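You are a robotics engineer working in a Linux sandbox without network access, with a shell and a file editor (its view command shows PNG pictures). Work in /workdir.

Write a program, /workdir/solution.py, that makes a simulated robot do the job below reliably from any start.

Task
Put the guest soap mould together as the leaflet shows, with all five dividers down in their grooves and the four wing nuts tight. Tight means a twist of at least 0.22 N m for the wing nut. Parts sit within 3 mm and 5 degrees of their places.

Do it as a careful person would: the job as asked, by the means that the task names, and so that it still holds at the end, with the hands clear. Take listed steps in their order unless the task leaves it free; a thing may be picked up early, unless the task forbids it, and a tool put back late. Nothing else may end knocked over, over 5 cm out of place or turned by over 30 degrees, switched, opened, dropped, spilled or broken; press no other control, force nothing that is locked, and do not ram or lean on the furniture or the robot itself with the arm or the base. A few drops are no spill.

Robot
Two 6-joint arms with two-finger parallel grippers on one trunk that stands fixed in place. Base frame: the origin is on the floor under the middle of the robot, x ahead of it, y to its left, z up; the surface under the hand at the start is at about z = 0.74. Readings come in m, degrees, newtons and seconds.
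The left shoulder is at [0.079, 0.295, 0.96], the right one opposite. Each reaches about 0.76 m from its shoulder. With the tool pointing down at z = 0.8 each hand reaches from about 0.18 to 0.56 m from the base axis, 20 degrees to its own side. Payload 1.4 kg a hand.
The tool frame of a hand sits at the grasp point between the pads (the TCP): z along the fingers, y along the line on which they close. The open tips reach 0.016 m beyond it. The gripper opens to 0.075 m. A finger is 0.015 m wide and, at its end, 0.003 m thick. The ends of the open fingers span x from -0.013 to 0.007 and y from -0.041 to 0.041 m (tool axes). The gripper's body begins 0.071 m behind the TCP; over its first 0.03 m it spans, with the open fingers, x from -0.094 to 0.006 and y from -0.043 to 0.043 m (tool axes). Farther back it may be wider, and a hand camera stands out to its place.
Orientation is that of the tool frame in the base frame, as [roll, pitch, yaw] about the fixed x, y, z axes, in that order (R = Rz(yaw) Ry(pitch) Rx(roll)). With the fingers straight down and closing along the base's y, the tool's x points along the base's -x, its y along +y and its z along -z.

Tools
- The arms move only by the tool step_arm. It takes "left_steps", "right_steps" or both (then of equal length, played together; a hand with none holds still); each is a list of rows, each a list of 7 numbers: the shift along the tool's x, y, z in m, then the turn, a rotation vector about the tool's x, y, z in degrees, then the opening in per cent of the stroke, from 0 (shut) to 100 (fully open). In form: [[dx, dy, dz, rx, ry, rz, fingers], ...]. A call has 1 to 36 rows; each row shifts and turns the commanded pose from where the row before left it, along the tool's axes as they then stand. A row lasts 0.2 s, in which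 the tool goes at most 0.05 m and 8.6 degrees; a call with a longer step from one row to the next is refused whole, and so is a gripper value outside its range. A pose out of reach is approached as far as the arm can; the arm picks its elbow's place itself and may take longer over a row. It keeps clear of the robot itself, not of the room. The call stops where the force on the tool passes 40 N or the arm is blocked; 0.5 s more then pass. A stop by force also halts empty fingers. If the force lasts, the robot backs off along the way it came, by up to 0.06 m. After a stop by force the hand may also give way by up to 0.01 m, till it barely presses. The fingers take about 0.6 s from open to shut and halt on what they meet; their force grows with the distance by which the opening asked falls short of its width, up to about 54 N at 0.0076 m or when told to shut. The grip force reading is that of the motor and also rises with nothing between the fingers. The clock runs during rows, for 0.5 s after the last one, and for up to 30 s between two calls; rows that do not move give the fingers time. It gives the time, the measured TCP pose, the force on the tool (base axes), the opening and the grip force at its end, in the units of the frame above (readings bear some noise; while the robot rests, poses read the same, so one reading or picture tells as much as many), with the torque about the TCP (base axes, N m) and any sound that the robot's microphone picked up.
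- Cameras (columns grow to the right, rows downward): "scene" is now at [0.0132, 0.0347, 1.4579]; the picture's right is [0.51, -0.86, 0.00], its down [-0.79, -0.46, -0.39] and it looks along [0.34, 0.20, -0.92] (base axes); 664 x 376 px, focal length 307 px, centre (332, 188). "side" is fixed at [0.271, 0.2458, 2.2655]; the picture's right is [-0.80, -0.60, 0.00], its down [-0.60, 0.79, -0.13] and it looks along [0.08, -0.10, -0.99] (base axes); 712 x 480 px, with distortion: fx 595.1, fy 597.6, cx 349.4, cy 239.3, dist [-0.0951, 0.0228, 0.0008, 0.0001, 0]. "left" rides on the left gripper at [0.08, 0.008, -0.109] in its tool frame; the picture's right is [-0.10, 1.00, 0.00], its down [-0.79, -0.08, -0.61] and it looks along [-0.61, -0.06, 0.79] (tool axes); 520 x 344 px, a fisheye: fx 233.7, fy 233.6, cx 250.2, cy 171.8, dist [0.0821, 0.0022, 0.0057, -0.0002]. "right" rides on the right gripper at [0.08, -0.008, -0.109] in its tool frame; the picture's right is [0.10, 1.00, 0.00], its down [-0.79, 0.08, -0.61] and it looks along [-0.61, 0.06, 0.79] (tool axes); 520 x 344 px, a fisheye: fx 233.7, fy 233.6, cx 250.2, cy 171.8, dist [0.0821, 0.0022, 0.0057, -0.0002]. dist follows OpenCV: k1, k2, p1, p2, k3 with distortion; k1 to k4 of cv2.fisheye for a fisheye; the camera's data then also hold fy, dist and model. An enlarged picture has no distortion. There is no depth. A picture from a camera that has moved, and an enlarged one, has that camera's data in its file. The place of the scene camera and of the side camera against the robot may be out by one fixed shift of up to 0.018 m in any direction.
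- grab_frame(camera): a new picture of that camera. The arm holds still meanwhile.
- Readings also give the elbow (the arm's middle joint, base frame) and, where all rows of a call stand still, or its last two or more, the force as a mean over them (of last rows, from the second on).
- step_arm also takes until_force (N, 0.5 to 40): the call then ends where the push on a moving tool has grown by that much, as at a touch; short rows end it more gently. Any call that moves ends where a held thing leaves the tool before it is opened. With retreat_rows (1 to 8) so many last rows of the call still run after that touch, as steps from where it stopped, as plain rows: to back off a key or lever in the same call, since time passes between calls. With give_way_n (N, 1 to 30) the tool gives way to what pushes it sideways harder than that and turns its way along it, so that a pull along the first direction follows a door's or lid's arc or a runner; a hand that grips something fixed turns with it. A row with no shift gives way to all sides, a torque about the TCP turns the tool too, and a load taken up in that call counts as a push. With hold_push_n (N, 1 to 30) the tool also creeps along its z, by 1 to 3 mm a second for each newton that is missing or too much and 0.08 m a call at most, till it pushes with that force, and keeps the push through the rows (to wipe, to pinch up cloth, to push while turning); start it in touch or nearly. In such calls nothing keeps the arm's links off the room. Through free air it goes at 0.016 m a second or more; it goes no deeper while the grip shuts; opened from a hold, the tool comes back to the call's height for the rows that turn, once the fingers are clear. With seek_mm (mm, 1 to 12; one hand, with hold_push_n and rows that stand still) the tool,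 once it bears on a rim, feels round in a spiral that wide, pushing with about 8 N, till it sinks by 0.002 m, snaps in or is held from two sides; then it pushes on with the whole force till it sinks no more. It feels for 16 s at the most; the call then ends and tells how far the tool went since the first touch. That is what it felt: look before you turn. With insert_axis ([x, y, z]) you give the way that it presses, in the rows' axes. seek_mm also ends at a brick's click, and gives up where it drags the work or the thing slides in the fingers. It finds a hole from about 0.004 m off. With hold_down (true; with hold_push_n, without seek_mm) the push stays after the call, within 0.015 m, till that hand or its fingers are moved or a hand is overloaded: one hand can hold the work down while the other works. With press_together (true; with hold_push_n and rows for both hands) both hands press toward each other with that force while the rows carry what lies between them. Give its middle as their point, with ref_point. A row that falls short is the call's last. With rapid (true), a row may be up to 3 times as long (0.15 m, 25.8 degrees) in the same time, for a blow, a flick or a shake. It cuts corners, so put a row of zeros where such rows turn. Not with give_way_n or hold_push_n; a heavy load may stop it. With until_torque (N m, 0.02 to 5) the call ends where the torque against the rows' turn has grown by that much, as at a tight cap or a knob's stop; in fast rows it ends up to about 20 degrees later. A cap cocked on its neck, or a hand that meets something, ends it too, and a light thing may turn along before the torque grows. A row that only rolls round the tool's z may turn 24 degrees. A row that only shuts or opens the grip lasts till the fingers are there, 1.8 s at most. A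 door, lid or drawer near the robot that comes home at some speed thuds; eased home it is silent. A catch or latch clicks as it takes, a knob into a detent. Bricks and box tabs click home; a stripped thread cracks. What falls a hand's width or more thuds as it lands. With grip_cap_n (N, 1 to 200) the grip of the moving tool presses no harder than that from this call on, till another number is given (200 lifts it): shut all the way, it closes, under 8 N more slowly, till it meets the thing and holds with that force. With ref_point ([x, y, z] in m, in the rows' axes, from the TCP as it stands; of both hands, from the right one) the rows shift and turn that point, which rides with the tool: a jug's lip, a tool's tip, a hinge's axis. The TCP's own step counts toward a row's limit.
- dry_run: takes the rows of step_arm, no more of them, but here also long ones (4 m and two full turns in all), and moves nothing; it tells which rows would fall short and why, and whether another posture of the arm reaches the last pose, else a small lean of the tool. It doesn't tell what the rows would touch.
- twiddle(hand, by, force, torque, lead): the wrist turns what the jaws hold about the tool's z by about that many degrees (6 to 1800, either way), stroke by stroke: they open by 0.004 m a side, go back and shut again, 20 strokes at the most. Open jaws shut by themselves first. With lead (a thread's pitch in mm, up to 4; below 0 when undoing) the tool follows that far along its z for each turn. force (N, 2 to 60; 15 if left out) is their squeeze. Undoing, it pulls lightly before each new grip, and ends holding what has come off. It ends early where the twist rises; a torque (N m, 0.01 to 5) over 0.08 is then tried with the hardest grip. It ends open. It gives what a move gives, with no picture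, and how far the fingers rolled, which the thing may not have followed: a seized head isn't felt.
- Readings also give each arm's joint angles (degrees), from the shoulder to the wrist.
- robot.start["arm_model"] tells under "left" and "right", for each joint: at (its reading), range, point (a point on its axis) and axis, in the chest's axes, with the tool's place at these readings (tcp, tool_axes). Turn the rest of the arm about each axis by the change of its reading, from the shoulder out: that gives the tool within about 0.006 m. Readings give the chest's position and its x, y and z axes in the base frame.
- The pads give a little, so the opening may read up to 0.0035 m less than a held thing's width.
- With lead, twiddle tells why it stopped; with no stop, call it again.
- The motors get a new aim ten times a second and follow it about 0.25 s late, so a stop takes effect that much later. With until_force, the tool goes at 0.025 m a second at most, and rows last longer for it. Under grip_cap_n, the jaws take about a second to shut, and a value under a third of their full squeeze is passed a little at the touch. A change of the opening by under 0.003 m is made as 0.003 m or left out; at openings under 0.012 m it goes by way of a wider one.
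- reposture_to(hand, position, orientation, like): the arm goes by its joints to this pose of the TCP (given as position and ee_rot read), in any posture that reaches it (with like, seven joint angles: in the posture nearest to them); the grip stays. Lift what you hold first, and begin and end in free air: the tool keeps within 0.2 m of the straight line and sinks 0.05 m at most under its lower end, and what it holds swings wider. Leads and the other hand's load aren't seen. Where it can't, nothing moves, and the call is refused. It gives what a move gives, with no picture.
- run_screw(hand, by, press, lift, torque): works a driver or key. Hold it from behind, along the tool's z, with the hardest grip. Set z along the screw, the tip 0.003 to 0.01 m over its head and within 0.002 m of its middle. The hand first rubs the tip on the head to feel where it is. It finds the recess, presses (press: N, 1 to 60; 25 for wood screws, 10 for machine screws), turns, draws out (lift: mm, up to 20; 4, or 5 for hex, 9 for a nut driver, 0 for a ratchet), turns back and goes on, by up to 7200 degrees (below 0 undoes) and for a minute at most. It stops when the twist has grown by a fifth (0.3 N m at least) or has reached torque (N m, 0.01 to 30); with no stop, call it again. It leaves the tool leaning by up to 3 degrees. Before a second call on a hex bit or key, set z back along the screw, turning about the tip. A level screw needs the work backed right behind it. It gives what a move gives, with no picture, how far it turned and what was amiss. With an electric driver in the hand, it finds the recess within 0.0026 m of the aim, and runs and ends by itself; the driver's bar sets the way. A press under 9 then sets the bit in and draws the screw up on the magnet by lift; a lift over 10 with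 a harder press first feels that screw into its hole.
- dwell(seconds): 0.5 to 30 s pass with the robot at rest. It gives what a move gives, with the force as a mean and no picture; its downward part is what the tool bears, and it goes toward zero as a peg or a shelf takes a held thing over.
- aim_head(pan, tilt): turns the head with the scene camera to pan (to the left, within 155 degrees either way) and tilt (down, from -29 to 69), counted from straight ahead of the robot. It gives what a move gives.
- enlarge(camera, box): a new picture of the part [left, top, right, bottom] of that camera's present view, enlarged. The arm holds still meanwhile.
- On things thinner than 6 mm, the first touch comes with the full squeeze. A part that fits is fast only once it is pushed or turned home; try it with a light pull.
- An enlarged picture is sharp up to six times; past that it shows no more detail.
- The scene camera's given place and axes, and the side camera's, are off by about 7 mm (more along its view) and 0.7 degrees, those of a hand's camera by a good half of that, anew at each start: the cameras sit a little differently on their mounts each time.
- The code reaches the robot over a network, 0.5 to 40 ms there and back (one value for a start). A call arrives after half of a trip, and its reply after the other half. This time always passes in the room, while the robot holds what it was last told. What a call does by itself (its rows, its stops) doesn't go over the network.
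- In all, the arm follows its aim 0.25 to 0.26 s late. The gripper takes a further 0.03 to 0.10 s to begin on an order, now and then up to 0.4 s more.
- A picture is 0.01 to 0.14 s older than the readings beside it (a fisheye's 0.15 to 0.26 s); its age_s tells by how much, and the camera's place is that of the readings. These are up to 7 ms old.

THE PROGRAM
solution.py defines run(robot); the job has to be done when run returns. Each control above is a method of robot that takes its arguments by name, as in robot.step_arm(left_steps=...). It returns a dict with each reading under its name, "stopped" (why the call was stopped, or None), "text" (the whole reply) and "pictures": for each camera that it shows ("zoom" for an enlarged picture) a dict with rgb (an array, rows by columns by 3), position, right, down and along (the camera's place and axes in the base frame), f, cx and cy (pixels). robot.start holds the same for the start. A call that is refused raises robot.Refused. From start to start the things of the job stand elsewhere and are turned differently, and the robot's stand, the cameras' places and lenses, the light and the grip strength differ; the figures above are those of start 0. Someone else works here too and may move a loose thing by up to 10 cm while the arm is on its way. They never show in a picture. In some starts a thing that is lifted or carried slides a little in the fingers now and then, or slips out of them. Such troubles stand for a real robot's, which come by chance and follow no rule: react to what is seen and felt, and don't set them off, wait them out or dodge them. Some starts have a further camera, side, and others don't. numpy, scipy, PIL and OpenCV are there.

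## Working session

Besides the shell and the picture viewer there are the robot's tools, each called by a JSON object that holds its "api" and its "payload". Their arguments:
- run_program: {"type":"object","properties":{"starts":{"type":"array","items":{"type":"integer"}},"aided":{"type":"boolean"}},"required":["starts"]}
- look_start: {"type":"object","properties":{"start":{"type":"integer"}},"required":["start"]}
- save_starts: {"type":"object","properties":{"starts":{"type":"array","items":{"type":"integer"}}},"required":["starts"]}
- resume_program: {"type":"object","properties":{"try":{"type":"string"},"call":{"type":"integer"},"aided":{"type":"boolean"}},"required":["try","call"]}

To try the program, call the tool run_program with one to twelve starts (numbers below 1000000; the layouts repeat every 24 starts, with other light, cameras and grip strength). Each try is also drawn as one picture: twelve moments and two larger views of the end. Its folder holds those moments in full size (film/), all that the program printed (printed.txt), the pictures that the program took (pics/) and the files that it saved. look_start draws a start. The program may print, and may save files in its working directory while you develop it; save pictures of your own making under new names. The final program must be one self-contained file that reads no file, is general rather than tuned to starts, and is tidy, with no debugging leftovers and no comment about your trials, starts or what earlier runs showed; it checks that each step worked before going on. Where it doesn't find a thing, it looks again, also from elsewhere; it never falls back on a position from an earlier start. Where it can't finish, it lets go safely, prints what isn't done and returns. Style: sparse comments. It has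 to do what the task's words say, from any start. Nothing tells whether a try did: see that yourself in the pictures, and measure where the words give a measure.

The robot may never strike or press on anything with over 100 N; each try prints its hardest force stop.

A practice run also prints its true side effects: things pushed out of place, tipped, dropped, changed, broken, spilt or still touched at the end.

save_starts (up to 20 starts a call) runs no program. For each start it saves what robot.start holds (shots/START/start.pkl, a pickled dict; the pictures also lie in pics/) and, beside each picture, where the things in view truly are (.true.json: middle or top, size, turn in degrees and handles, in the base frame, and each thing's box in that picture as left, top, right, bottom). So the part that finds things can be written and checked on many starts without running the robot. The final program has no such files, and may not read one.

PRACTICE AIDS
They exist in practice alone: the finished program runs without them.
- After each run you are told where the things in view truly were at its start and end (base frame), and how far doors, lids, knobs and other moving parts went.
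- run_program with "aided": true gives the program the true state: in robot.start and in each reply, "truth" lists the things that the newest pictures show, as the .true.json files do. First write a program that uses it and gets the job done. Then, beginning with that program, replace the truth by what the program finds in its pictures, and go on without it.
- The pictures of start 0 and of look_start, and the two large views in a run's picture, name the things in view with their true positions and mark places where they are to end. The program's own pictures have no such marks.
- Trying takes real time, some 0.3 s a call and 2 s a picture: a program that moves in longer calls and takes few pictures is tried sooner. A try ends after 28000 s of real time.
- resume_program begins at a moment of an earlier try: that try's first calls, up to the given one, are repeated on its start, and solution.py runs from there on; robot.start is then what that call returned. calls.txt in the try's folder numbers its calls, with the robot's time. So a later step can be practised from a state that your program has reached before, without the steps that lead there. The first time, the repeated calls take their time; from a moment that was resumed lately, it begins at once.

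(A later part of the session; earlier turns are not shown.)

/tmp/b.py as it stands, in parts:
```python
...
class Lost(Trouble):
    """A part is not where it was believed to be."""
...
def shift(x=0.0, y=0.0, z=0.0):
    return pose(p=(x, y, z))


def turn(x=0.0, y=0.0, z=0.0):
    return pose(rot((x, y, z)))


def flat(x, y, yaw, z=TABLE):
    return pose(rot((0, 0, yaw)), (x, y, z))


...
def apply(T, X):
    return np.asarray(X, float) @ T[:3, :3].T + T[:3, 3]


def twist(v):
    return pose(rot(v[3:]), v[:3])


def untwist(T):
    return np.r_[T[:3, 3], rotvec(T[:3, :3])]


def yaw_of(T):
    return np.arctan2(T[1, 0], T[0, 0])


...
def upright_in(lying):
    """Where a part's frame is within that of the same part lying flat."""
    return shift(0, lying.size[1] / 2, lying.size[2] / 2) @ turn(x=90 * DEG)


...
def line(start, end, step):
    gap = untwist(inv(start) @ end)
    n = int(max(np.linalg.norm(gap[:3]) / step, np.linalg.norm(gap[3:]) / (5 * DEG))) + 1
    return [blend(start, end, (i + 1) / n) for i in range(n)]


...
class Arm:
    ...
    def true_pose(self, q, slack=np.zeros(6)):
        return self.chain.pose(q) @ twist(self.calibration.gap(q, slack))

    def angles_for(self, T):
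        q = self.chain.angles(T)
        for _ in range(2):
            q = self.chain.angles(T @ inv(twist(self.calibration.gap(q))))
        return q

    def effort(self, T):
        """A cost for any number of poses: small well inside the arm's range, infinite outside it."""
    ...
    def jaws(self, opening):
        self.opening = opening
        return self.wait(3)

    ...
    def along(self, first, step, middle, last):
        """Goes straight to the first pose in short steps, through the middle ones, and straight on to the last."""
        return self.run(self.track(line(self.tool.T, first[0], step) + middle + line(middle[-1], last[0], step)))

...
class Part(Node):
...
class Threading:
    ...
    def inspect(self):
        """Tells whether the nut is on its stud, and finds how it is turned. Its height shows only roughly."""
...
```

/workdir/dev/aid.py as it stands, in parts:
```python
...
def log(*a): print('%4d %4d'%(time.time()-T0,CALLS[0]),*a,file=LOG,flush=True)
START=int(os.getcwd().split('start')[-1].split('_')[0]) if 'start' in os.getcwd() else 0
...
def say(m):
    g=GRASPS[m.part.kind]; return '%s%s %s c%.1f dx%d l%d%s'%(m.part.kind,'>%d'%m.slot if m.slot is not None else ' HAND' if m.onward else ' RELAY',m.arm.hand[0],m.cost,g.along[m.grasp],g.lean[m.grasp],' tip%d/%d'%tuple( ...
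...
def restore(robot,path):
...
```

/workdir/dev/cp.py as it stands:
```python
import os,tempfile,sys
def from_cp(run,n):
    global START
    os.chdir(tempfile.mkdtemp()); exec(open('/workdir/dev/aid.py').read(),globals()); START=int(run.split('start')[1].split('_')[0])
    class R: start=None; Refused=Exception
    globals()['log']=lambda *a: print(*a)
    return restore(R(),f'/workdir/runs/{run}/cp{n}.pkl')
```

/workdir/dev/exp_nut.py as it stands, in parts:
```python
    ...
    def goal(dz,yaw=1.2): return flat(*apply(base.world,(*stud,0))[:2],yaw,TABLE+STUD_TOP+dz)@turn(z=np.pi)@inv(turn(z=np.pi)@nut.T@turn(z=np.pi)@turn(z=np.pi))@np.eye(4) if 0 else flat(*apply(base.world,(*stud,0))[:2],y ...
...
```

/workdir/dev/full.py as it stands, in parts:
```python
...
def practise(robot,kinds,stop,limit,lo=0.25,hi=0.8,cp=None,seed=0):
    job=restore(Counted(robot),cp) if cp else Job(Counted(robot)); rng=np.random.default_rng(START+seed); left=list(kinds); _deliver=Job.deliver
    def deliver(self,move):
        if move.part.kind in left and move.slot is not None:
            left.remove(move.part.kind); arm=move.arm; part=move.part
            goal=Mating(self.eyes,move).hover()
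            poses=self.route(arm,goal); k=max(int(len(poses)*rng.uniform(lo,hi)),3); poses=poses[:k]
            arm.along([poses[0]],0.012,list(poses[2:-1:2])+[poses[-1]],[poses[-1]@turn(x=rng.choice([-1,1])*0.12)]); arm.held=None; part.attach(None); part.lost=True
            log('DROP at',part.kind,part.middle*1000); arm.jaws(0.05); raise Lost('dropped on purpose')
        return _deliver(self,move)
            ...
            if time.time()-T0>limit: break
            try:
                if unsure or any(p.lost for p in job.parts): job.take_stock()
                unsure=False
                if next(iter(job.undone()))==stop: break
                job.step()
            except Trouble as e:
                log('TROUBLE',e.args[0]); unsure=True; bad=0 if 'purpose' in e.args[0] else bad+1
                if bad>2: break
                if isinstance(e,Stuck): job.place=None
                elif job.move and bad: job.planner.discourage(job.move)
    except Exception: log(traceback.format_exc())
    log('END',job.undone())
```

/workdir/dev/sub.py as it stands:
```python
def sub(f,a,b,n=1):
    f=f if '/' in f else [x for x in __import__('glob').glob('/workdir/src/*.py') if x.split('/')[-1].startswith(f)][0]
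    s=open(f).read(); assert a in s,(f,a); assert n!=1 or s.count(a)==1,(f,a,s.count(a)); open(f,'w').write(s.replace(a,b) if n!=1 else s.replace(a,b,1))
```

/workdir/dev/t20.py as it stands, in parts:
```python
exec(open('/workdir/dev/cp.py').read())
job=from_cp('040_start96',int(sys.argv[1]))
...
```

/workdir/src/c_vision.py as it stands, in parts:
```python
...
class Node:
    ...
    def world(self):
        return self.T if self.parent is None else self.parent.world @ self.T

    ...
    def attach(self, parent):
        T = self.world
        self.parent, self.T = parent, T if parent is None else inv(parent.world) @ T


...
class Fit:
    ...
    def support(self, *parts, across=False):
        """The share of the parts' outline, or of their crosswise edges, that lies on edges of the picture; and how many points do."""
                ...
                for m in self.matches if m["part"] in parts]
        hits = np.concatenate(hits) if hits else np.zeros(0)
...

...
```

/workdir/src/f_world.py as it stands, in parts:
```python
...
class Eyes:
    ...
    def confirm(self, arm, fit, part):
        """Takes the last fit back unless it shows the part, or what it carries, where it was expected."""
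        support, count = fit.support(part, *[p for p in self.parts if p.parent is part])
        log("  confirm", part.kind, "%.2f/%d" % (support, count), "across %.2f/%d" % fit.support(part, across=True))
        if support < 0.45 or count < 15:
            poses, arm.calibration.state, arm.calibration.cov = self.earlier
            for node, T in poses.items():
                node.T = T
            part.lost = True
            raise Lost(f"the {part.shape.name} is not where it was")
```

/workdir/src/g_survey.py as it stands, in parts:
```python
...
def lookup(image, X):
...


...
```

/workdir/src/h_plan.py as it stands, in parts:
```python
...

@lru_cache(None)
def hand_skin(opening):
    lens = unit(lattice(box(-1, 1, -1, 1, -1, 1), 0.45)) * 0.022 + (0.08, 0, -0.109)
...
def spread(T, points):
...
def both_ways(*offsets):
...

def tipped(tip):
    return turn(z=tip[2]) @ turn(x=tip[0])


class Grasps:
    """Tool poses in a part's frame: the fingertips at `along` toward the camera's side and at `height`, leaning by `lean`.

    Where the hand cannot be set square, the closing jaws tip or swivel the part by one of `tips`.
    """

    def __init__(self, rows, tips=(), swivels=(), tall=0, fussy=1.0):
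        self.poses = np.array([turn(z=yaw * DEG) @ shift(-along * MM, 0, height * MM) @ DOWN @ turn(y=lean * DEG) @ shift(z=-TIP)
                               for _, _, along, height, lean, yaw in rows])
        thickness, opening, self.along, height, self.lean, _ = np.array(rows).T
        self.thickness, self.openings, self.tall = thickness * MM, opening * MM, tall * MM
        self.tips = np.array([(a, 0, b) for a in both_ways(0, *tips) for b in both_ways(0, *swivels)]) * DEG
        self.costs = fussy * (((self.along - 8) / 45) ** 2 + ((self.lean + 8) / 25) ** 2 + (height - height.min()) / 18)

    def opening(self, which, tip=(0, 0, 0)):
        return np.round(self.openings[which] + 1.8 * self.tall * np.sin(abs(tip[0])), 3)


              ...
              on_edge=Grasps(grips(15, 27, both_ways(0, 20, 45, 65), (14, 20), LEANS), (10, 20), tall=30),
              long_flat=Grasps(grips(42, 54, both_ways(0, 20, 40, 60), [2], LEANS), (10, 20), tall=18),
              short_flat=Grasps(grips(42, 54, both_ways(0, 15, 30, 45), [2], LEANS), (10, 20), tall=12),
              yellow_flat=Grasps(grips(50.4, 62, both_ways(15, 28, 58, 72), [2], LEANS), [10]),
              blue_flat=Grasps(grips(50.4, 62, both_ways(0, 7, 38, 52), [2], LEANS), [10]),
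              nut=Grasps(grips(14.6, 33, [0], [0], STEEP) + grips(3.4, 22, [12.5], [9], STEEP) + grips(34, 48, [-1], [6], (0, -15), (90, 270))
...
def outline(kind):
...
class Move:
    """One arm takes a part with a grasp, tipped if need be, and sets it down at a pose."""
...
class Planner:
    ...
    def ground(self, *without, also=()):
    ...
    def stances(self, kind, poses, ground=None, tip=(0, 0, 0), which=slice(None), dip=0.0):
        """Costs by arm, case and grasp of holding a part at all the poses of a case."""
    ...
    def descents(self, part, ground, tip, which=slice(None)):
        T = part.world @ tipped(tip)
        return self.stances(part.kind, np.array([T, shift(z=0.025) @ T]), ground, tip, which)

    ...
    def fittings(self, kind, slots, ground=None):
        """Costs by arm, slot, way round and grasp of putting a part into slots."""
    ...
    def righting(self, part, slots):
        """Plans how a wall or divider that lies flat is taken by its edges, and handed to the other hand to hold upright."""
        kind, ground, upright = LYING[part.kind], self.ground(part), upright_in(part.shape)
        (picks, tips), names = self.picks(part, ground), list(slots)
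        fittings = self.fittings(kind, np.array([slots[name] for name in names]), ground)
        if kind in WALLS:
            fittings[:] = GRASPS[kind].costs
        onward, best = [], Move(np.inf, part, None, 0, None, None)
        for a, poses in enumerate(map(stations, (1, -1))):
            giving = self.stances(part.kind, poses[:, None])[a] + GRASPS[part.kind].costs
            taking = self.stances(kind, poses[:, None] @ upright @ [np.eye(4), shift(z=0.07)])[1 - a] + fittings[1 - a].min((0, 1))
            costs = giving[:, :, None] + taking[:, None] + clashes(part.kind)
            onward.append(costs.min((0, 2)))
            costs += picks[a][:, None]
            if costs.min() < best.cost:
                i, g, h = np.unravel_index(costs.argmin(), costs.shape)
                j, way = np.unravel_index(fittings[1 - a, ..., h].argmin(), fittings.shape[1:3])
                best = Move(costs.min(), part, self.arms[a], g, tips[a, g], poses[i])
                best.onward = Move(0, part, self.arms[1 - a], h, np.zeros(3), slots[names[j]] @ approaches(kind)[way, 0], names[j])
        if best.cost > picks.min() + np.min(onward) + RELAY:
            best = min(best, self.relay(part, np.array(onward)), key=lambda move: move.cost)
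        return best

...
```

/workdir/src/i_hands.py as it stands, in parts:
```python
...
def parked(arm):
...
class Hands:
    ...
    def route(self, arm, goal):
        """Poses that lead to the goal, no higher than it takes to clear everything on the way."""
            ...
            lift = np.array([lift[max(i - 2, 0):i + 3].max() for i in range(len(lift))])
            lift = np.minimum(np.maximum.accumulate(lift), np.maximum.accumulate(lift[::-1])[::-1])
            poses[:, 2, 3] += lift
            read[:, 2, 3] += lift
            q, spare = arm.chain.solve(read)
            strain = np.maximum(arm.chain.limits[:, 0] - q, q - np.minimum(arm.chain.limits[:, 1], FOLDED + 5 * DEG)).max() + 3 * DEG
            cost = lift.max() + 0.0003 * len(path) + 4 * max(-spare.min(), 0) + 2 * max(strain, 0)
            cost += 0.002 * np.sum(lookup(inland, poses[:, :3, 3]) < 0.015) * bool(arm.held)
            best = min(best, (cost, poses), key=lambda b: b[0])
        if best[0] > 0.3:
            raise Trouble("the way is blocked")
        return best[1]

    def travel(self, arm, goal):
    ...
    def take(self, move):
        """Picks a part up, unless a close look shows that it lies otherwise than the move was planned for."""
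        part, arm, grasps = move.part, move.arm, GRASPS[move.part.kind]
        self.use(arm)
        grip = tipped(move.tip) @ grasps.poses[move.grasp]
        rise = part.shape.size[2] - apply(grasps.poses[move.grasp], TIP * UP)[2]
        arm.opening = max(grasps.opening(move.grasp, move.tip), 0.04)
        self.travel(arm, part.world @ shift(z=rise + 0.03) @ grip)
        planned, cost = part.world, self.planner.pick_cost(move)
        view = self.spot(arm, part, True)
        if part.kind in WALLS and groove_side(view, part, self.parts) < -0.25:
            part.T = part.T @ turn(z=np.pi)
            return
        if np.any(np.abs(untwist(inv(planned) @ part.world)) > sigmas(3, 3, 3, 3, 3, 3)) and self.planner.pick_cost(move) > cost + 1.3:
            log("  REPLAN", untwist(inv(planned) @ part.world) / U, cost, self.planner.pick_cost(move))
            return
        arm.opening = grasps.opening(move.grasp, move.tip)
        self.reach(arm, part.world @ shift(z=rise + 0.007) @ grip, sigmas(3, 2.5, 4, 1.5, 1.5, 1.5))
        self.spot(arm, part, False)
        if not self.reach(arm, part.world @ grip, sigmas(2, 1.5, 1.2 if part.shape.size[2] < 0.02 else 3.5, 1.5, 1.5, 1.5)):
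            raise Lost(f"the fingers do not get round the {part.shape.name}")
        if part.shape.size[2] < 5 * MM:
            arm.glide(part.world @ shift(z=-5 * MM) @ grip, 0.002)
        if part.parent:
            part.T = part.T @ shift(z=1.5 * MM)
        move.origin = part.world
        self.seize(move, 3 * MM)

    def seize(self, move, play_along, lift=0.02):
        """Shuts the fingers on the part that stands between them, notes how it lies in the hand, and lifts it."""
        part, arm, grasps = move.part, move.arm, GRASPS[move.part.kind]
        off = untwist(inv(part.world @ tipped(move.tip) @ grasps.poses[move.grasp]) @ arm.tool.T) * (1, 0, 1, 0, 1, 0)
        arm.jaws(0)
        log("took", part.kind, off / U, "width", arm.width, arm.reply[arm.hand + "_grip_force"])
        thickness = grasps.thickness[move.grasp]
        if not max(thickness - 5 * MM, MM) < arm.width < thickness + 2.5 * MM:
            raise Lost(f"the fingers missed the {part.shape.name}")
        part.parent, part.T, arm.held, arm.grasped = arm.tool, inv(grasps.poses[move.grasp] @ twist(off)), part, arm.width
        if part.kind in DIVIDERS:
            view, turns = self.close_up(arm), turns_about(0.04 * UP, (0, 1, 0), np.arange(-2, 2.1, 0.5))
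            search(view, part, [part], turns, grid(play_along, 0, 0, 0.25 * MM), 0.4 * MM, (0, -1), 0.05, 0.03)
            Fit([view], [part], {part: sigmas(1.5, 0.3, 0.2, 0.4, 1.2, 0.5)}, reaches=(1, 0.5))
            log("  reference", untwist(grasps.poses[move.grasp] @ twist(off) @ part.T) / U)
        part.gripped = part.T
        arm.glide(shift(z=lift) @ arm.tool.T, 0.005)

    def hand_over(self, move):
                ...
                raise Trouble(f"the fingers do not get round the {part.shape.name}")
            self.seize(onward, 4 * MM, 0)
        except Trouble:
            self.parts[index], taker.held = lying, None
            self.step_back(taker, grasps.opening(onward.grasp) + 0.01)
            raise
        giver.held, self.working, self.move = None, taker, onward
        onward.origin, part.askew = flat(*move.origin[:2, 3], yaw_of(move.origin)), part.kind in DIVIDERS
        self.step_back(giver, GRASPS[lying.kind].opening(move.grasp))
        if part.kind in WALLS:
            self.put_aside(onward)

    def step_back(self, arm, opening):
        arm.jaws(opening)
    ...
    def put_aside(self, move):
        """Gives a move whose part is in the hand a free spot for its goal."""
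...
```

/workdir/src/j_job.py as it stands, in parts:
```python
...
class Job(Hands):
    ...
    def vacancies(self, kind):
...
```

View /workdir/runs/045_start104/film.png

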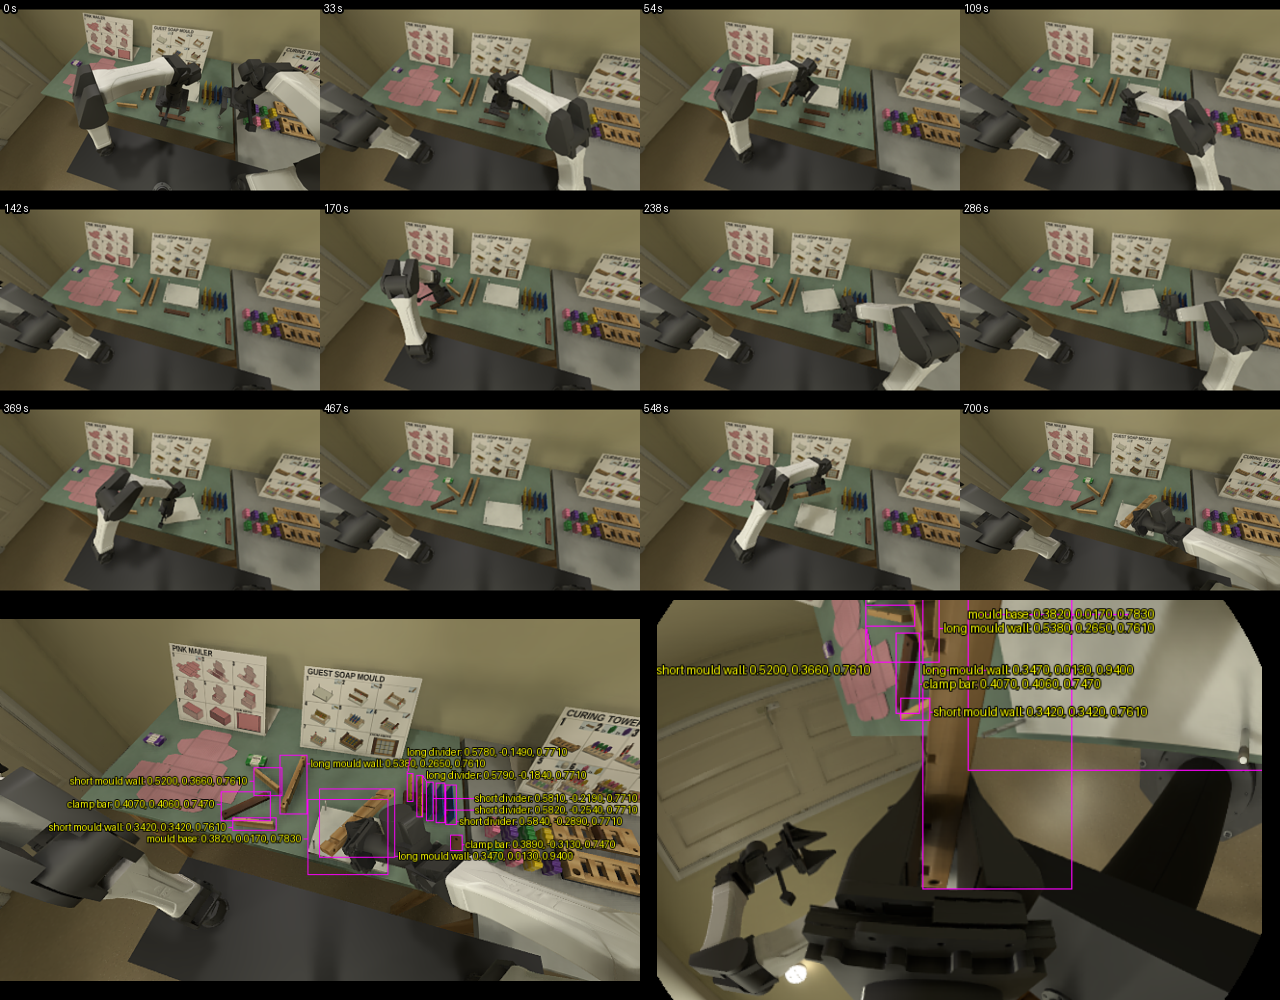

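```bash
cd /workdir && cat > /tmp/e7.py <<'E'
exec(open('/workdir/dev/sub.py').read())
sub('f_w','''        support, count = fit.support(part, *[p for p in self.parts if p.parent is part])
''','''        group = [part] + [p for p in self.parts if p.parent is part]
        (support, count), across = fit.support(*group), fit.support(*group, across=True)[0]
''')
sub('f_w','''        if support < 0.45 or count < 15:''','''        if support < 0.45 and (support < 0.3 or support + across < 0.8) or count < 15:''')
sub('h_p','''            taking = self.stances(kind, poses[:, None] @ upright @ [np.eye(4), shift(z=0.07)])[1 - a] + fittings[1 - a].min((0, 1))
''','''            turning = np.array([(T, T @ shift(z=0.07), levelled(T)) for T in poses @ upright])
            taking = self.stances(kind, turning)[1 - a] + fittings[1 - a].min((0, 1))
''')
sub('h_p','''@lru_cache(None)
def clashes''','''def levelled(T):
    return flat(*T[:2, 3], yaw_of(T), TABLE + 0.11)


@lru_cache(None)
def clashes''')
sub('i_h','''        self.step_back(giver, GRASPS[lying.kind].opening(move.grasp))
        if part.kind in WALLS:
            self.put_aside(onward)
''','''        self.step_back(giver, GRASPS[lying.kind].opening(move.grasp))
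        if part.kind in WALLS:
            self.put_aside(onward)
        self.travel(taker, levelled(part.world) @ inv(part.T))
''')
E
python3 /tmp/e7.py; cat > dev/t22.py <<'E'
exec(open('/workdir/dev/cp.py').read())
job=from_cp('045_start104',255)
p=job.eyes.of('long_flat')[0]; m=job.planner.righting(p,job.vacancies('long')); o=m.onward
print(say(m),say(o),m.goal[:3,3],round(yaw_of(m.goal)/DEG))
part=o.part=Part('long',m.goal@upright_in(p.shape)); job.parts[job.parts.index(p)]=part
arm=o.arm; arm.tool.T=part.world@GRASPS['long'].poses[o.grasp]; arm.q=arm.angles_for(arm.tool.T)
part.attach(arm.tool); arm.held=part; arm.width=0.018; arm.opening=0
o.origin=flat(*m.origin[:2,3],yaw_of(m.origin))
import inspect
src=inspect.getsource(Hands.route).replace("            best = min(","            print(radii,lift.max(),spare.min(),strain/DEG,len(path)); best = min(")
import textwrap; exec(textwrap.dedent(src))
job.put_aside(o); print(o.goal[:3,3])
G=levelled(part.world)@inv(part.T); route(job,arm,G); arm.tool.T=G; arm.q=arm.angles_for(G); print(arm.q/DEG)
route(job,arm,shift(z=0.02)@o.goal@inv(part.T)); print(); route(job,arm,arm.true_pose(parked(arm)))
E
python3 dev/t22.py; ls runs/045_start96/cp*; cat > dev/t23.py <<'E'
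exec(open('/workdir/dev/cp.py').read())
job=from_cp('045_start96',365)
p=job.eyes.of('yellow_flat')[0]; print(p.T); pl=job.planner
for name,g in (('all',pl.ground(p)),('no nuts',pl.ground(p,*job.eyes.of('nut'))),('none',None)):
    for t in (0,10,-10,20,-20):
        c=pl.descents(p,g,np.array([t*DEG,0,0])); print(name,t,c.min(1))
print([(n.middle) for n in job.eyes.of('nut')])
X=apply(p.world,outline('yellow_flat')); print((lookup(job.survey.clutter,X)-TABLE).round(3))
E
python3 dev/t23.py
```

```text
long_flat HAND l c2.3 dx-20 l0 long_flat>0 r c0.0 dx20 l-34 [0.34 0.   0.89] -30
[ 0.4  -0.16  0.74]
(0, 1) 0.0 0.05912372656268183 -12.956766641481961 15
(0.26, 0.46) 0.0 0.05912372656268183 -12.956766641481961 15
(0.26, 0.4) 0.0 0.05912372656268183 -12.956766641481961 19
(0.3, 0.34) 0.0 0.05912372656268183 -12.956766641481961 31
[ 53.49  43.14  55.4   85.82  -1.33 -98.17]
(0, 1) 0.07952454729807755 0.05008406703731755 -10.864526068363972 44
(0.26, 0.46) 0.07952454729807755 0.05008406703731755 -10.864526068363972 44
(0.26, 0.4) 0.07905409613711177 0.05350706951843476 -11.578992929087125 47
(0.3, 0.34) 0.07863193909649711 0.05912372656268183 -12.956766641481961 57

(0, 1) 0.0 0.05912372656268183 -1.7989492904854134 58
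(0.26, 0.46) 0.0 0.05912372656268183 -1.7714812280895726 61
(0.26, 0.4) 0.0 0.05912372656268183 -1.7714812280895726 62
(0.3, 0.34) 0.0 0.05912372656268183 -0.7500548613743886 69
runs/045_start96/cp102.pkl
runs/045_start96/cp115.pkl
runs/045_start96/cp12.pkl
runs/045_start96/cp149.pkl
runs/045_start96/cp186.pkl
runs/045_start96/cp190.pkl
runs/045_start96/cp217.pkl
runs/045_start96/cp244.pkl
runs/045_start96/cp270.pkl
runs/045_start96/cp294.pkl
runs/045_start96/cp365.pkl
runs/045_start96/cp406.pkl
runs/045_start96/cp420.pkl
runs/045_start96/cp430.pkl
runs/045_start96/cp57.pkl
runs/045_start96/cp76.pkl
runs/045_start96/cp89.pkl
[[-1.   -0.02  0.01  0.29]
 [ 0.02 -0.92  0.39 -0.06]
 [ 0.    0.39  0.92  0.75]
 [ 0.    0.    0.    1.  ]]
all 0 [inf inf]
all 10 [inf inf]
all -10 [inf inf]
all 20 [inf inf]
all -20 [1.2 1.2]
no nuts 0 [inf inf]
no nuts 10 [inf inf]
no nuts -10 [inf inf]
no nuts 20 [inf inf]
no nuts -20 [1.2 1.2]
none 0 [0. 0.]
none 10 [0. 0.]
none -10 [0. 0.]
none 20 [0. 0.]
none -20 [0. 0.]
[array([ 0.35, -0.13,  0.75]), array([0.57, 0.03, 0.75]), array([ 0.38, -0.09,  0.75]), array([ 0.29, -0.09,  0.75])]
[0. 0. 0. 0. 0. 0. 0. 0. 0. 0. 0. 0. 0. 0. 0. 0. 0. 0. 0. 0. 0. 0. 0. 0. 0. 0. 0. 0. 0. 0. 0. 0. 0. 0. 0. 0. 0. 0. 0. 0.]
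```

```bash
cd /workdir && cat > /tmp/e8.py <<'E'
exec(open('/workdir/dev/sub.py').read())
sub('h_p','''both_ways(15, 28, 58, 72), [2], LEANS), [10]),''','''both_ways(15, 28, 58, 72), [2], LEANS), (10, 20, 28)),''')
sub('h_p','''both_ways(0, 7, 38, 52), [2], LEANS), [10]),''','''both_ways(0, 7, 38, 52), [2], LEANS), (10, 20, 28)),''')
sub('i_h','''        off = untwist(inv(part.world @ tipped(move.tip) @ grasps.poses[move.grasp]) @ arm.tool.T) * (1, 0, 1, 0, 1, 0)
''','''        square, tip = grasps.poses[move.grasp], tipped(move.tip)
        off = untwist(inv(part.world @ tip @ square) @ arm.tool.T) * (1, 0, 1, 0, 1, 0)
''')
sub('i_h','''        part.parent, part.T, arm.held, arm.grasped = arm.tool, inv(grasps.poses[move.grasp] @ twist(off)), part, arm.width
''','''        part.T = inv((square if grasps.tall else tip @ square) @ twist(off))
        part.parent, arm.held, arm.grasped = arm.tool, part, arm.width
''')
sub('h_p','''the closing jaws tip or swivel the part by one of `tips`.''','''it is off by one of `tips`, and the closing jaws bring a `tall` part into line.''')
E
python3 /tmp/e8.py; cat > solution.py <<'E'
exec(open('/workdir/dev/full.py').read())
def run(robot):
    if START==96: practise(robot,[],'blue',900,cp='/workdir/runs/045_start96/cp406.pkl')
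    else: practise(robot,[],'short',700,cp='/workdir/runs/045_start104/cp255.pkl')
E
cat >> dev/t23.py <<'E'
t=time.time(); m=pl.righting(p,job.vacancies('yellow')); print(say(m),m.onward and say(m.onward),time.time()-t)
E
python3 dev/t23.py | tail -1
```

```text
yellow_flat HAND r c8.9 dx-72 l-10 tip-20/0 yellow_flat>0 l c0.0 dx58 l-18 8.52215051651001
```

{"api": "resume_program", "payload": {"try": "runs/045_start96", "call": 406, "aided": true}}

```text
start 96: the program ran to its end; ended at 867 s after 0 calls; force stops 0; side effects: none; picture: runs/046_start96/film.png
truly, at the start (base frame, m): mould base middle [0.442, 0.121, 0.783], turned -95.0 degrees; long mould wall middle [0.577, 0.408, 0.761], turned 26.0 degrees; short mould wall middle [0.306, 0.439, 0.761], turned -172.0 degrees; clamp bar middle [0.252, 0.156, 0.747], turned -87.0 degrees; long mould wall middle [0.32, 0.311, 0.761], turned 173.0 degrees; short mould wall middle [0.288, 0.5, 0.761], turned 3.0 degrees; clamp bar middle [0.307, 0.13, 0.747], turned -89.0 degrees; long divider middle [0.501, -0.039, 0.771], turned -1.0 degrees; long divider middle [0.5, -0.074, 0.771], turned -1.0 degrees; short divider middle [0.5, -0.109, 0.771], turned -1.0 degrees; short divider middle [0.499, -0.144, 0.771], turned -1.0 degrees; short divider middle [0.499, -0.179, 0.771], turned -1.0 degrees; wing nut middle [0.361, -0.067, 0.749], turned 155.0 degrees; wing nut middle [0.355, -0.139, 0.749], turned -99.0 degrees; wing nut middle [0.581, 0.019, 0.749], turned -132.0 degrees; wing nut middle [0.294, -0.086, 0.749], turned -4.0 degrees
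truly, at the end (base frame, m): mould base middle [0.362, 0.1, 0.783], turned -74.0 degrees; long mould wall middle [0.292, 0.079, 0.781], turned -74.0 degrees; short mould wall middle [0.337, 0.188, 0.781], turned -163.0 degrees; clamp bar middle [0.329, -0.199, 0.747], turned 165.0 degrees; long mould wall middle [0.432, 0.12, 0.781], turned 106.0 degrees; short mould wall middle [0.387, 0.012, 0.781], turned 16.0 degrees; clamp bar middle [0.603, 0.352, 0.747], turned 30.0 degrees; long divider middle [0.342, 0.094, 0.785], turned 106.0 degrees; long divider middle [0.295, -0.067, 0.75], turned -2.0 degrees; short divider middle [0.499, -0.11, 0.771], turned -1.0 degrees; short divider middle [0.499, -0.145, 0.771], turned -1.0 degrees; short divider middle [0.498, -0.18, 0.771], turned -1.0 degrees; wing nut middle [0.39, -0.1, 0.749], turned -100.0 degrees; wing nut middle [0.355, -0.139, 0.749], turned -99.0 degrees; wing nut middle [0.581, 0.019, 0.749], turned -132.0 degrees; wing nut middle [0.283, -0.089, 0.752], turned -69.0 degrees
```

```bash
cd /workdir && tail -20 runs/046_start96/log.txt | cut -c1-200
```

```text
 996  406 END {'yellow': 1, 'blue': 3, 'bar': 2, 'nut': 4}
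```

```bash
cd /workdir && python3 - <<'E'
s=open('dev/full.py').read()
s=s.replace("    job=restore(","    limit+=time.time()-T0; job=restore(")
open('dev/full.py','w').write(s)
E
head -4 dev/full.py | cut -c1-120
```

```text
exec(open('/workdir/dev/aid.py').read())
def practise(robot,kinds,stop,limit,lo=0.25,hi=0.8,cp=None,seed=0):
    limit+=time.time()-T0; job=restore(Counted(robot),cp) if cp else Job(Counted(robot)); rng=np.random.default_rng(STAR
    def deliver(self,move):
```

{"api": "resume_program", "payload": {"try": "runs/045_start96", "call": 406, "aided": true}}

```text
start 96: the program ran to its end; ended at 981 s after 57 calls; force stops 0; side effects: gm long1 is still touched; picture: runs/047_start96/film.png
truly, at the start (base frame, m): mould base middle [0.442, 0.121, 0.783], turned -95.0 degrees; long mould wall middle [0.577, 0.408, 0.761], turned 26.0 degrees; short mould wall middle [0.306, 0.439, 0.761], turned -172.0 degrees; clamp bar middle [0.252, 0.156, 0.747], turned -87.0 degrees; long mould wall middle [0.32, 0.311, 0.761], turned 173.0 degrees; short mould wall middle [0.288, 0.5, 0.761], turned 3.0 degrees; clamp bar middle [0.307, 0.13, 0.747], turned -89.0 degrees; long divider middle [0.501, -0.039, 0.771], turned -1.0 degrees; long divider middle [0.5, -0.074, 0.771], turned -1.0 degrees; short divider middle [0.5, -0.109, 0.771], turned -1.0 degrees; short divider middle [0.499, -0.144, 0.771], turned -1.0 degrees; short divider middle [0.499, -0.179, 0.771], turned -1.0 degrees; wing nut middle [0.361, -0.067, 0.749], turned 155.0 degrees; wing nut middle [0.355, -0.139, 0.749], turned -99.0 degrees; wing nut middle [0.581, 0.019, 0.749], turned -132.0 degrees; wing nut middle [0.294, -0.086, 0.749], turned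 -4.0 degrees
truly, at the end (base frame, m): mould base middle [0.362, 0.1, 0.783], turned -74.0 degrees; long mould wall middle [0.293, 0.079, 0.781], turned -74.0 degrees; short mould wall middle [0.337, 0.188, 0.781], turned -163.0 degrees; clamp bar middle [0.329, -0.199, 0.747], turned 165.0 degrees; long mould wall middle [0.432, 0.12, 0.781], turned 106.0 degrees; short mould wall middle [0.387, 0.012, 0.781], turned 16.0 degrees; clamp bar middle [0.603, 0.352, 0.747], turned 30.0 degrees; long divider middle [0.342, 0.094, 0.785], turned 106.0 degrees; long divider middle [0.296, -0.076, 0.765], turned -2.0 degrees; short divider middle [0.499, -0.11, 0.771], turned -1.0 degrees; short divider middle [0.499, -0.145, 0.771], turned -1.0 degrees; short divider middle [0.498, -0.18, 0.771], turned -1.0 degrees; wing nut middle [0.39, -0.1, 0.749], turned -100.0 degrees; wing nut middle [0.355, -0.139, 0.749], turned -99.0 degrees; wing nut middle [0.581, 0.019, 0.749], turned -132.0 degrees; wing nut middle [0.29, -0.093, 0.749], turned -58.0 degrees
```

```bash
cd /workdir && cat runs/047_start96/log.txt | cut -c1-200 | grep -v " try \| find " | head -70
```

```text
   0  406 checkpoint
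   6  406 MOVE yellow_flat HAND r c8.8 dx-58 l0 tip-28/0
  20  409   . fit1 r [-0.3 -0.4  0.4  0.  -0.1  0. ] ba:0.88/146 lo:0.87/126 sh:0.97/37 sh:0.51/22 ba:0.99/114 ra:0.96/52 ye:0.84/81 lo:0.54/68 ye:0.94/115 nu:0.51/62 nu:0.78/25 nu:0.24/6
  20  409   confirm yellow_flat 0.94/115 across 0.88/50
  23  410    reach [ 1.1   0.66 -0.08 -0.15  0.02 -0.2 ] [ 1.1   0.66 -0.08 -0.15  0.02 -0.2 ] [0.1 0.3 1.2]
  26  412   . fit2 r [ 0.2  0.3 -0.  -0.1  0.  -0.1] ba:0.87/109 lo:0.89/113 sh:0.94/29 ba:0.98/106 ra:0.97/39 ye:0.76/64 lo:0.49/56 ye:0.93/119 nu:0.27/34 nu:0.76/28 nu:0.60/15
  26  412   confirm yellow_flat 0.93/119 across 0.79/52
  38  415    reach [ 1.03  3.9  -5.36 -0.93  0.39 -0.39] [ 1.49  4.67 -4.89 -1.35  0.82 -0.1 ] [-0.1 -0.4  4. ]
  38  415 TROUBLE the fingers do not get round the long divider
  58  429   review base 0.8374628344895937
  58  429   review rack 0.8957528957528957
  64  429 STOCK [] [('bar', [0.321, -0.19]), ('bar', [0.589, 0.363]), ('nut', [0.286, -0.082]), ('nut', [0.346, -0.129]), ('nut', [0.57, 0.03]), ('nut', [0.38, -0.09])]
  64  429   truth [('long divider', [0.295, -0.067, 0.75], -2.0, 110, [0.74, 0.76]), ('wing nut', [0.283, -0.089, 0.752], -69.0, 44, [0.732, 0.771])]
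  64  429 checkpoint
  65  429 MOVE yellow_flat HAND r c9.1 dx-72 l-10 tip-20/0
  80  432   . fit3 r [ 0.2 -0.5  0.6  0.  -0.1  0. ] ba:0.96/92 lo:0.89/92 sh:0.96/26 ba:0.94/96 ra:0.95/83 ye:0.75/51 bl:0.57/23 bl:1.00/26 lo:0.49/54 ye:0.92/106 nu:0.79/100 nu:0.91/64
  80  432   confirm yellow_flat 0.92/106 across 0.80/52
  94  435    reach [ 0.06  3.05 -3.37 -0.48  0.54 -0.31] [ 0.18  2.98 -3.37 -1.19  0.2  -0.02] [-1.  -1.2  4.1]
  96  436   . fit4 r [ 0.3  0.7 -0.4 -0.1 -0.  -0. ] ba:0.98/98 lo:0.84/85 sh:0.94/30 ba:0.99/98 ra:0.97/84 ye:0.90/60 bl:0.58/14 lo:0.53/52 ye:0.97/114 nu:0.80/103 nu:0.89/25
  96  436   confirm yellow_flat 0.97/114 across 0.88/57
 111  439    reach [-0.94  5.48 -9.56 -1.64  0.16 -0.27] [-1.18  5.53 -9.34 -2.59  0.47 -0.3 ] [-2.3  0.7  9. ]
 111  439 TROUBLE the fingers do not get round the long divider
 129  452   review base 0.8210313447927199
 129  452   review rack 0.884393063583815
 134  452 STOCK [] [('bar', [0.321, -0.19]), ('bar', [0.589, 0.363]), ('nut', [0.286, -0.081]), ('nut', [0.346, -0.129]), ('nut', [0.572, 0.03]), ('nut', [0.38, -0.091])]
 134  452   truth [('long divider', [0.295, -0.067, 0.75], -2.0, 110, [0.74, 0.76]), ('wing nut', [0.283, -0.089, 0.752], -69.0, 44, [0.732, 0.771])]
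 134  452 checkpoint
 135  452 MOVE yellow_flat HAND l c9.8 dx-72 l0 tip-20/0
 150  455   . fit5 l [ 0.6 -0.6  0.   0.1  0.   0. ] ba:0.96/77 lo:0.97/89 sh:0.95/42 ba:0.98/129 ra:1.00/52 ye:0.84/48 bl:0.72/21 lo:0.53/49 ye:0.98/119 nu:0.73/89 nu:0.82/31
 150  455   confirm yellow_flat 0.98/119 across 0.95/54
 152  456    reach [-0.76  0.1  -0.94  0.27 -0.29 -0.02] [-0.76  0.1  -0.94  0.27 -0.29 -0.02] [-3.   2.6  0.2]
 155  458   . fit6 l [-0.1  0.3  0.2 -0.  -0.  -0. ] ba:0.95/70 lo:0.99/76 sh:0.91/43 ba:0.99/117 ra:0.93/25 ye:0.97/37 bl:0.95/19 lo:0.61/42 ye:0.97/113 nu:0.81/100 nu:0.61/20
 155  458   confirm yellow_flat 0.97/113 across 0.91/52
 161  461    reach [-0.29  1.44 -2.33 -0.11 -0.01 -0.06] [-0.45 -0.28 -1.5  -0.08  0.04  0.07] [-0.6  0.7 -0.3]
 164  463 took yellow_flat [ 0.   -0.    6.74 -0.    0.21  0.  ] width 0.002 54.2
 164  463 TROUBLE the fingers missed the long divider
 164  463 END {'yellow': 1, 'blue': 3, 'bar': 2, 'nut': 4}
```

```bash
cd /workdir && grep -n "tipped" src/*.py | cut -c1-170; cat > /tmp/e9.py <<'E'
exec(open('/workdir/dev/sub.py').read())
sub('h_p','''def tipped(tip):
    return turn(z=tip[2]) @ turn(x=tip[0])


''','')
sub('h_p','''    def opening(self, which, tip=(0, 0, 0)):''','''    def tipped(self, tip):
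        lower = 0 if self.tall else self.thickness[0] / 2 * np.sin(abs(tip[0]))
        return turn(z=tip[2]) @ turn(x=tip[0]) @ shift(z=-lower)

    def opening(self, which, tip=(0, 0, 0)):''')
sub('h_p','''T = part.world @ tipped(tip)''','''T = part.world @ GRASPS[part.kind].tipped(tip)''')
sub('i_h','''grip = tipped(move.tip) @ grasps''','''grip = grasps.tipped(move.tip) @ grasps''')
sub('i_h','''grasps.poses[move.grasp], tipped(move.tip)''','''grasps.poses[move.grasp], grasps.tipped(move.tip)''')
sub('i_h','''        rise = part.shape.size[2] - apply(grasps.poses[move.grasp], TIP * UP)[2]
        arm.opening = max''','''        rise = part.shape.size[2] - apply(grip, TIP * UP)[2] + (0 if grasps.tall else 0.04 * abs(np.sin(move.tip[0])))
        arm.opening = max''')
E
python3 /tmp/e9.py; grep -n "tipped" src/*.py | cut -c1-170; python3 dev/t23.py | tail -20 | cut -c1-200; sed -i 's/if bad>2: break/if bad>4: break/' dev/full.py
```

```text
src/h_plan.py:56:def tipped(tip):
src/h_plan.py:163:    """One arm takes a part with a grasp, tipped if need be, and sets it down at a pose."""
src/h_plan.py:201:        T = part.world @ tipped(tip)
src/h_plan.py:208:        """Costs by arm and grasp of taking the part from where it is, and by how much it must be tipped."""
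src/i_hands.py:153:        grip = tipped(move.tip) @ grasps.poses[move.grasp]
src/i_hands.py:180:        square, tip = grasps.poses[move.grasp], tipped(move.tip)
src/h_plan.py:70:    def tipped(self, tip):
src/h_plan.py:163:    """One arm takes a part with a grasp, tipped if need be, and sets it down at a pose."""
src/h_plan.py:201:        T = part.world @ GRASPS[part.kind].tipped(tip)
src/h_plan.py:208:        """Costs by arm and grasp of taking the part from where it is, and by how much it must be tipped."""
src/i_hands.py:153:        grip = grasps.tipped(move.tip) @ grasps.poses[move.grasp]
src/i_hands.py:180:        square, tip = grasps.poses[move.grasp], grasps.tipped(move.tip)
 [ 0.    0.39  0.92  0.75]
 [ 0.    0.    0.    1.  ]]
all 0 [inf inf]
all 10 [inf inf]
all -10 [inf inf]
all 20 [inf inf]
all -20 [inf inf]
no nuts 0 [inf inf]
no nuts 10 [inf inf]
no nuts -10 [inf inf]
no nuts 20 [inf inf]
no nuts -20 [inf inf]
none 0 [0. 0.]
none 10 [0. 0.]
none -10 [0. 0.]
none 20 [0. 0.]
none -20 [0. 0.]
[array([ 0.35, -0.13,  0.75]), array([0.57, 0.03, 0.75]), array([ 0.38, -0.09,  0.75]), array([ 0.29, -0.09,  0.75])]
[0. 0. 0. 0. 0. 0. 0. 0. 0. 0. 0. 0. 0. 0. 0. 0. 0. 0. 0. 0. 0. 0. 0. 0. 0. 0. 0. 0. 0. 0. 0. 0. 0. 0. 0. 0. 0. 0. 0. 0.]
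impossible yellow_flat None 7.898586273193359
```

```bash
cd /workdir && cat > /tmp/e10.py <<'E'
exec(open('/workdir/dev/sub.py').read())
sub('h_p','''        lower = 0 if self.tall else self.thickness[0] / 2 * np.sin(abs(tip[0]))
''','''        lower = 0 if self.tall else 0.35 * self.thickness[0] * np.sin(abs(tip[0]))
''')
sub('i_h','''        rise = part.shape.size[2] - apply(grip, TIP * UP)[2] + (0 if grasps.tall else 0.04 * abs(np.sin(move.tip[0])))
''','''        rise = part.shape.size[2] - apply(grasps.poses[move.grasp], TIP * UP)[2]
        rise += 0 if grasps.tall else grasps.thickness[0] * np.sin(abs(move.tip[0]))
''')
E
python3 /tmp/e10.py; python3 dev/t23.py | tail -18 | cut -c1-200 | grep -v none
```

```text
all 0 [inf inf]
all 10 [inf inf]
all -10 [inf inf]
all 20 [inf inf]
all -20 [inf inf]
no nuts 0 [inf inf]
no nuts 10 [inf inf]
no nuts -10 [inf inf]
no nuts 20 [inf inf]
no nuts -20 [inf inf]
[array([ 0.35, -0.13,  0.75]), array([0.57, 0.03, 0.75]), array([ 0.38, -0.09,  0.75]), array([ 0.29, -0.09,  0.75])]
[0. 0. 0. 0. 0. 0. 0. 0. 0. 0. 0. 0. 0. 0. 0. 0. 0. 0. 0. 0. 0. 0. 0. 0. 0. 0. 0. 0. 0. 0. 0. 0. 0. 0. 0. 0. 0. 0. 0. 0.]
impossible yellow_flat None 8.095916509628296
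```

```bash
cd /workdir && cat >> dev/t23.py <<'E'
G=GRASPS['yellow_flat']; g=pl.ground(p)
for t in (-20,-28):
  tip=np.array([t*DEG,0,0]); T=p.world@G.tipped(tip)@G.poses
  for i in np.flatnonzero(G.lean==0):
    X=spread(T[i],hand_skin(G.opening(i,tip))); g.gap(T[i],X[:1],2*MM); d=X[:,2]-lookup(g.heights[2*MM],X); print(t,G.along[i],d.min().round(4),X[d.argmin()],[a.effort(T[i][None]) for a in job.arms])
E
python3 dev/t23.py | tail -32 | cut -c1-200
```

```text
-20 -72.0 -0.0679 [ 0.17 -0.1   0.79] [array([inf]), array([inf])]
-20 -72.0 -0.0114 [ 0.4  -0.03  0.78] [array([0.01]), array([0.])]
-20 -58.0 -0.0574 [ 0.17 -0.    0.8 ] [array([inf]), array([inf])]
-20 -58.0 -0.0118 [ 0.35 -0.02  0.75] [array([0.]), array([0.])]
-20 -28.0 -0.0297 [ 0.16 -0.01  0.83] [array([inf]), array([inf])]
-20 -28.0 -0.0649 [ 0.32 -0.02  0.76] [array([0.]), array([0.])]
-20 -15.0 -0.0118 [ 0.27 -0.09  0.75] [array([inf]), array([inf])]
-20 -15.0 -0.0649 [ 0.31 -0.02  0.76] [array([0.]), array([0.])]
-20 15.0 -0.0595 [ 0.31 -0.02  0.77] [array([inf]), array([inf])]
-20 15.0 -0.0487 [ 0.31 -0.01  0.78] [array([1.95]), array([inf])]
-20 28.0 -0.0649 [ 0.31 -0.02  0.76] [array([inf]), array([inf])]
-20 28.0 -0.0379 [ 0.31 -0.01  0.79] [array([inf]), array([inf])]
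-20 58.0 -0.0595 [ 0.32 -0.02  0.77] [array([inf]), array([inf])]
-20 58.0 -0.0092 [ 0.15 -0.04  0.85] [array([inf]), array([inf])]
-20 72.0 -0.0487 [ 0.32 -0.01  0.78] [array([inf]), array([inf])]
-20 72.0 -0.0091 [ 0.14 -0.04  0.85] [array([inf]), array([inf])]
-28 -72.0 -0.0767 [ 0.17 -0.1   0.78] [array([inf]), array([inf])]
-28 -72.0 -0.009 [ 0.4  -0.03  0.79] [array([1.84]), array([0.])]
-28 -58.0 -0.0616 [ 0.16 -0.11  0.8 ] [array([inf]), array([inf])]
-28 -58.0 -0.0092 [ 0.35 -0.02  0.75] [array([0.41]), array([0.])]
-28 -28.0 -0.0337 [ 0.16 -0.11  0.82] [array([inf]), array([inf])]
-28 -28.0 -0.0565 [ 0.32 -0.03  0.75] [array([0.]), array([0.])]
-28 -15.0 -0.0186 [ 0.27 -0.09  0.74] [array([inf]), array([inf])]
-28 -15.0 -0.0562 [ 0.3  -0.02  0.75] [array([0.]), array([0.])]
-28 15.0 -0.0562 [ 0.3  -0.02  0.75] [array([inf]), array([inf])]
-28 15.0 -0.0449 [ 0.31 -0.02  0.78] [array([2.05]), array([inf])]
-28 28.0 -0.0565 [ 0.32 -0.03  0.75] [array([inf]), array([inf])]
-28 28.0 -0.0344 [ 0.31 -0.02  0.79] [array([inf]), array([inf])]
-28 58.0 -0.0506 [ 0.32 -0.02  0.78] [array([inf]), array([inf])]
-28 58.0 -0.0121 [ 0.15 -0.08  0.84] [array([inf]), array([inf])]
-28 72.0 -0.0449 [ 0.32 -0.02  0.78] [array([inf]), array([inf])]
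-28 72.0 -0.0121 [ 0.14 -0.08  0.84] [array([inf]), array([inf])]
```

```bash
cd /workdir && cat > solution.py <<'E'
exec(open('/workdir/dev/full.py').read())
def run(robot):
    _und=Job.undone; Job.undone=lambda s:{k:v for k,v in _und(s).items() if k!='yellow'}
    _r=Planner.righting
    Planner.righting=lambda s,p,slots: Move(np.inf,p,None,0,None,None) if p.kind=='yellow_flat' else _r(s,p,slots)
    _route=Job.route; _deliver=Job.deliver; left=[2]; rng=np.random.default_rng(3)
    def deliver(self,move):
        if move.part.kind=='blue' and move.slot is not None and left[0] and not move.part.askew:
            left[0]-=1; arm=move.arm; part=move.part
            spots,extra=self.planner.spots('blue_flat',self.planner.ground(part),None,0.014)
            G=shift(z=0.09)@spots@inv(part.T); ok=(arm.effort(G)<1)&(extra<0.8)&(np.abs(spots[:,1,3])<0.4)
            goal=G[ok][rng.integers(ok.sum())]@turn(x=rng.choice([-1,1])*0.25)
            self.travel(arm,goal); arm.held=None; part.attach(None); part.lost=True
            log('DROP at',part.middle*1000); arm.jaws(0.06); raise Lost('dropped on purpose')
        return _deliver(self,move)
    Job.deliver=deliver
    practise(robot,[],'bar',900,cp='/workdir/runs/045_start96/cp406.pkl')
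E
```

```text
(no output)
```

{"api": "resume_program", "payload": {"try": "runs/045_start96", "call": 406, "aided": true}}

```text
start 96: the program ran to its end; ended at 883 s after 11 calls; force stops 0; side effects: gm cross0 is still touched; picture: runs/048_start96/film.png
truly, at the start (base frame, m): mould base middle [0.442, 0.121, 0.783], turned -95.0 degrees; long mould wall middle [0.577, 0.408, 0.761], turned 26.0 degrees; short mould wall middle [0.306, 0.439, 0.761], turned -172.0 degrees; clamp bar middle [0.252, 0.156, 0.747], turned -87.0 degrees; long mould wall middle [0.32, 0.311, 0.761], turned 173.0 degrees; short mould wall middle [0.288, 0.5, 0.761], turned 3.0 degrees; clamp bar middle [0.307, 0.13, 0.747], turned -89.0 degrees; long divider middle [0.501, -0.039, 0.771], turned -1.0 degrees; long divider middle [0.5, -0.074, 0.771], turned -1.0 degrees; short divider middle [0.5, -0.109, 0.771], turned -1.0 degrees; short divider middle [0.499, -0.144, 0.771], turned -1.0 degrees; short divider middle [0.499, -0.179, 0.771], turned -1.0 degrees; wing nut middle [0.361, -0.067, 0.749], turned 155.0 degrees; wing nut middle [0.355, -0.139, 0.749], turned -99.0 degrees; wing nut middle [0.581, 0.019, 0.749], turned -132.0 degrees; wing nut middle [0.294, -0.086, 0.749], turned -4.0 degrees
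truly, at the end (base frame, m): mould base middle [0.362, 0.1, 0.783], turned -74.0 degrees; long mould wall middle [0.292, 0.079, 0.781], turned -74.0 degrees; short mould wall middle [0.337, 0.188, 0.781], turned -163.0 degrees; clamp bar middle [0.329, -0.199, 0.747], turned 165.0 degrees; long mould wall middle [0.432, 0.12, 0.781], turned 106.0 degrees; short mould wall middle [0.387, 0.012, 0.781], turned 16.0 degrees; clamp bar middle [0.603, 0.352, 0.747], turned 30.0 degrees; long divider middle [0.342, 0.094, 0.785], turned 106.0 degrees; long divider middle [0.295, -0.067, 0.75], turned -2.0 degrees; short divider middle [0.499, -0.11, 0.786], turned -1.0 degrees; short divider middle [0.499, -0.145, 0.771], turned -1.0 degrees; short divider middle [0.498, -0.18, 0.771], turned -1.0 degrees; wing nut middle [0.39, -0.1, 0.749], turned -100.0 degrees; wing nut middle [0.355, -0.139, 0.749], turned -99.0 degrees; wing nut middle [0.581, 0.019, 0.749], turned -132.0 degrees; divider holder middle [0.499, -0.11, 0.749], turned -91.0 degrees
```

```bash
cd /workdir && tail -14 runs/048_start96/log.txt | cut -c1-200
```

```text
    self.carry_out(self.planner.next_move(parts, self.vacancies(kind)))
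    ~~~~~~~~~~~~~~^^^^^^^^^^^^^^^^^^^^^^^^^^^^^^^^^^^^^^^^^^^^^^^^^^^^^
  File "/workdir/src/j_job.py", line 81, in carry_out
    self.deliver(move)
    ~~~~~~~~~~~~^^^^^^
  File "<string>", line 11, in deliver
  File "solution.py", line 12, in deliver
    goal=G[ok][rng.integers(ok.sum())]@turn(x=rng.choice([-1,1])*0.25)
               ~~~~~~~~~~~~^^^^^^^^^^
  File "numpy/random/_generator.pyx", line 677, in numpy.random._generator.Generator.integers
  File "numpy/random/_bounded_integers.pyx", line 1334, in numpy.random._bounded_integers._rand_int64
ValueError: high <= 0

  30  417 END {'blue': 3, 'bar': 2, 'nut': 4}
```

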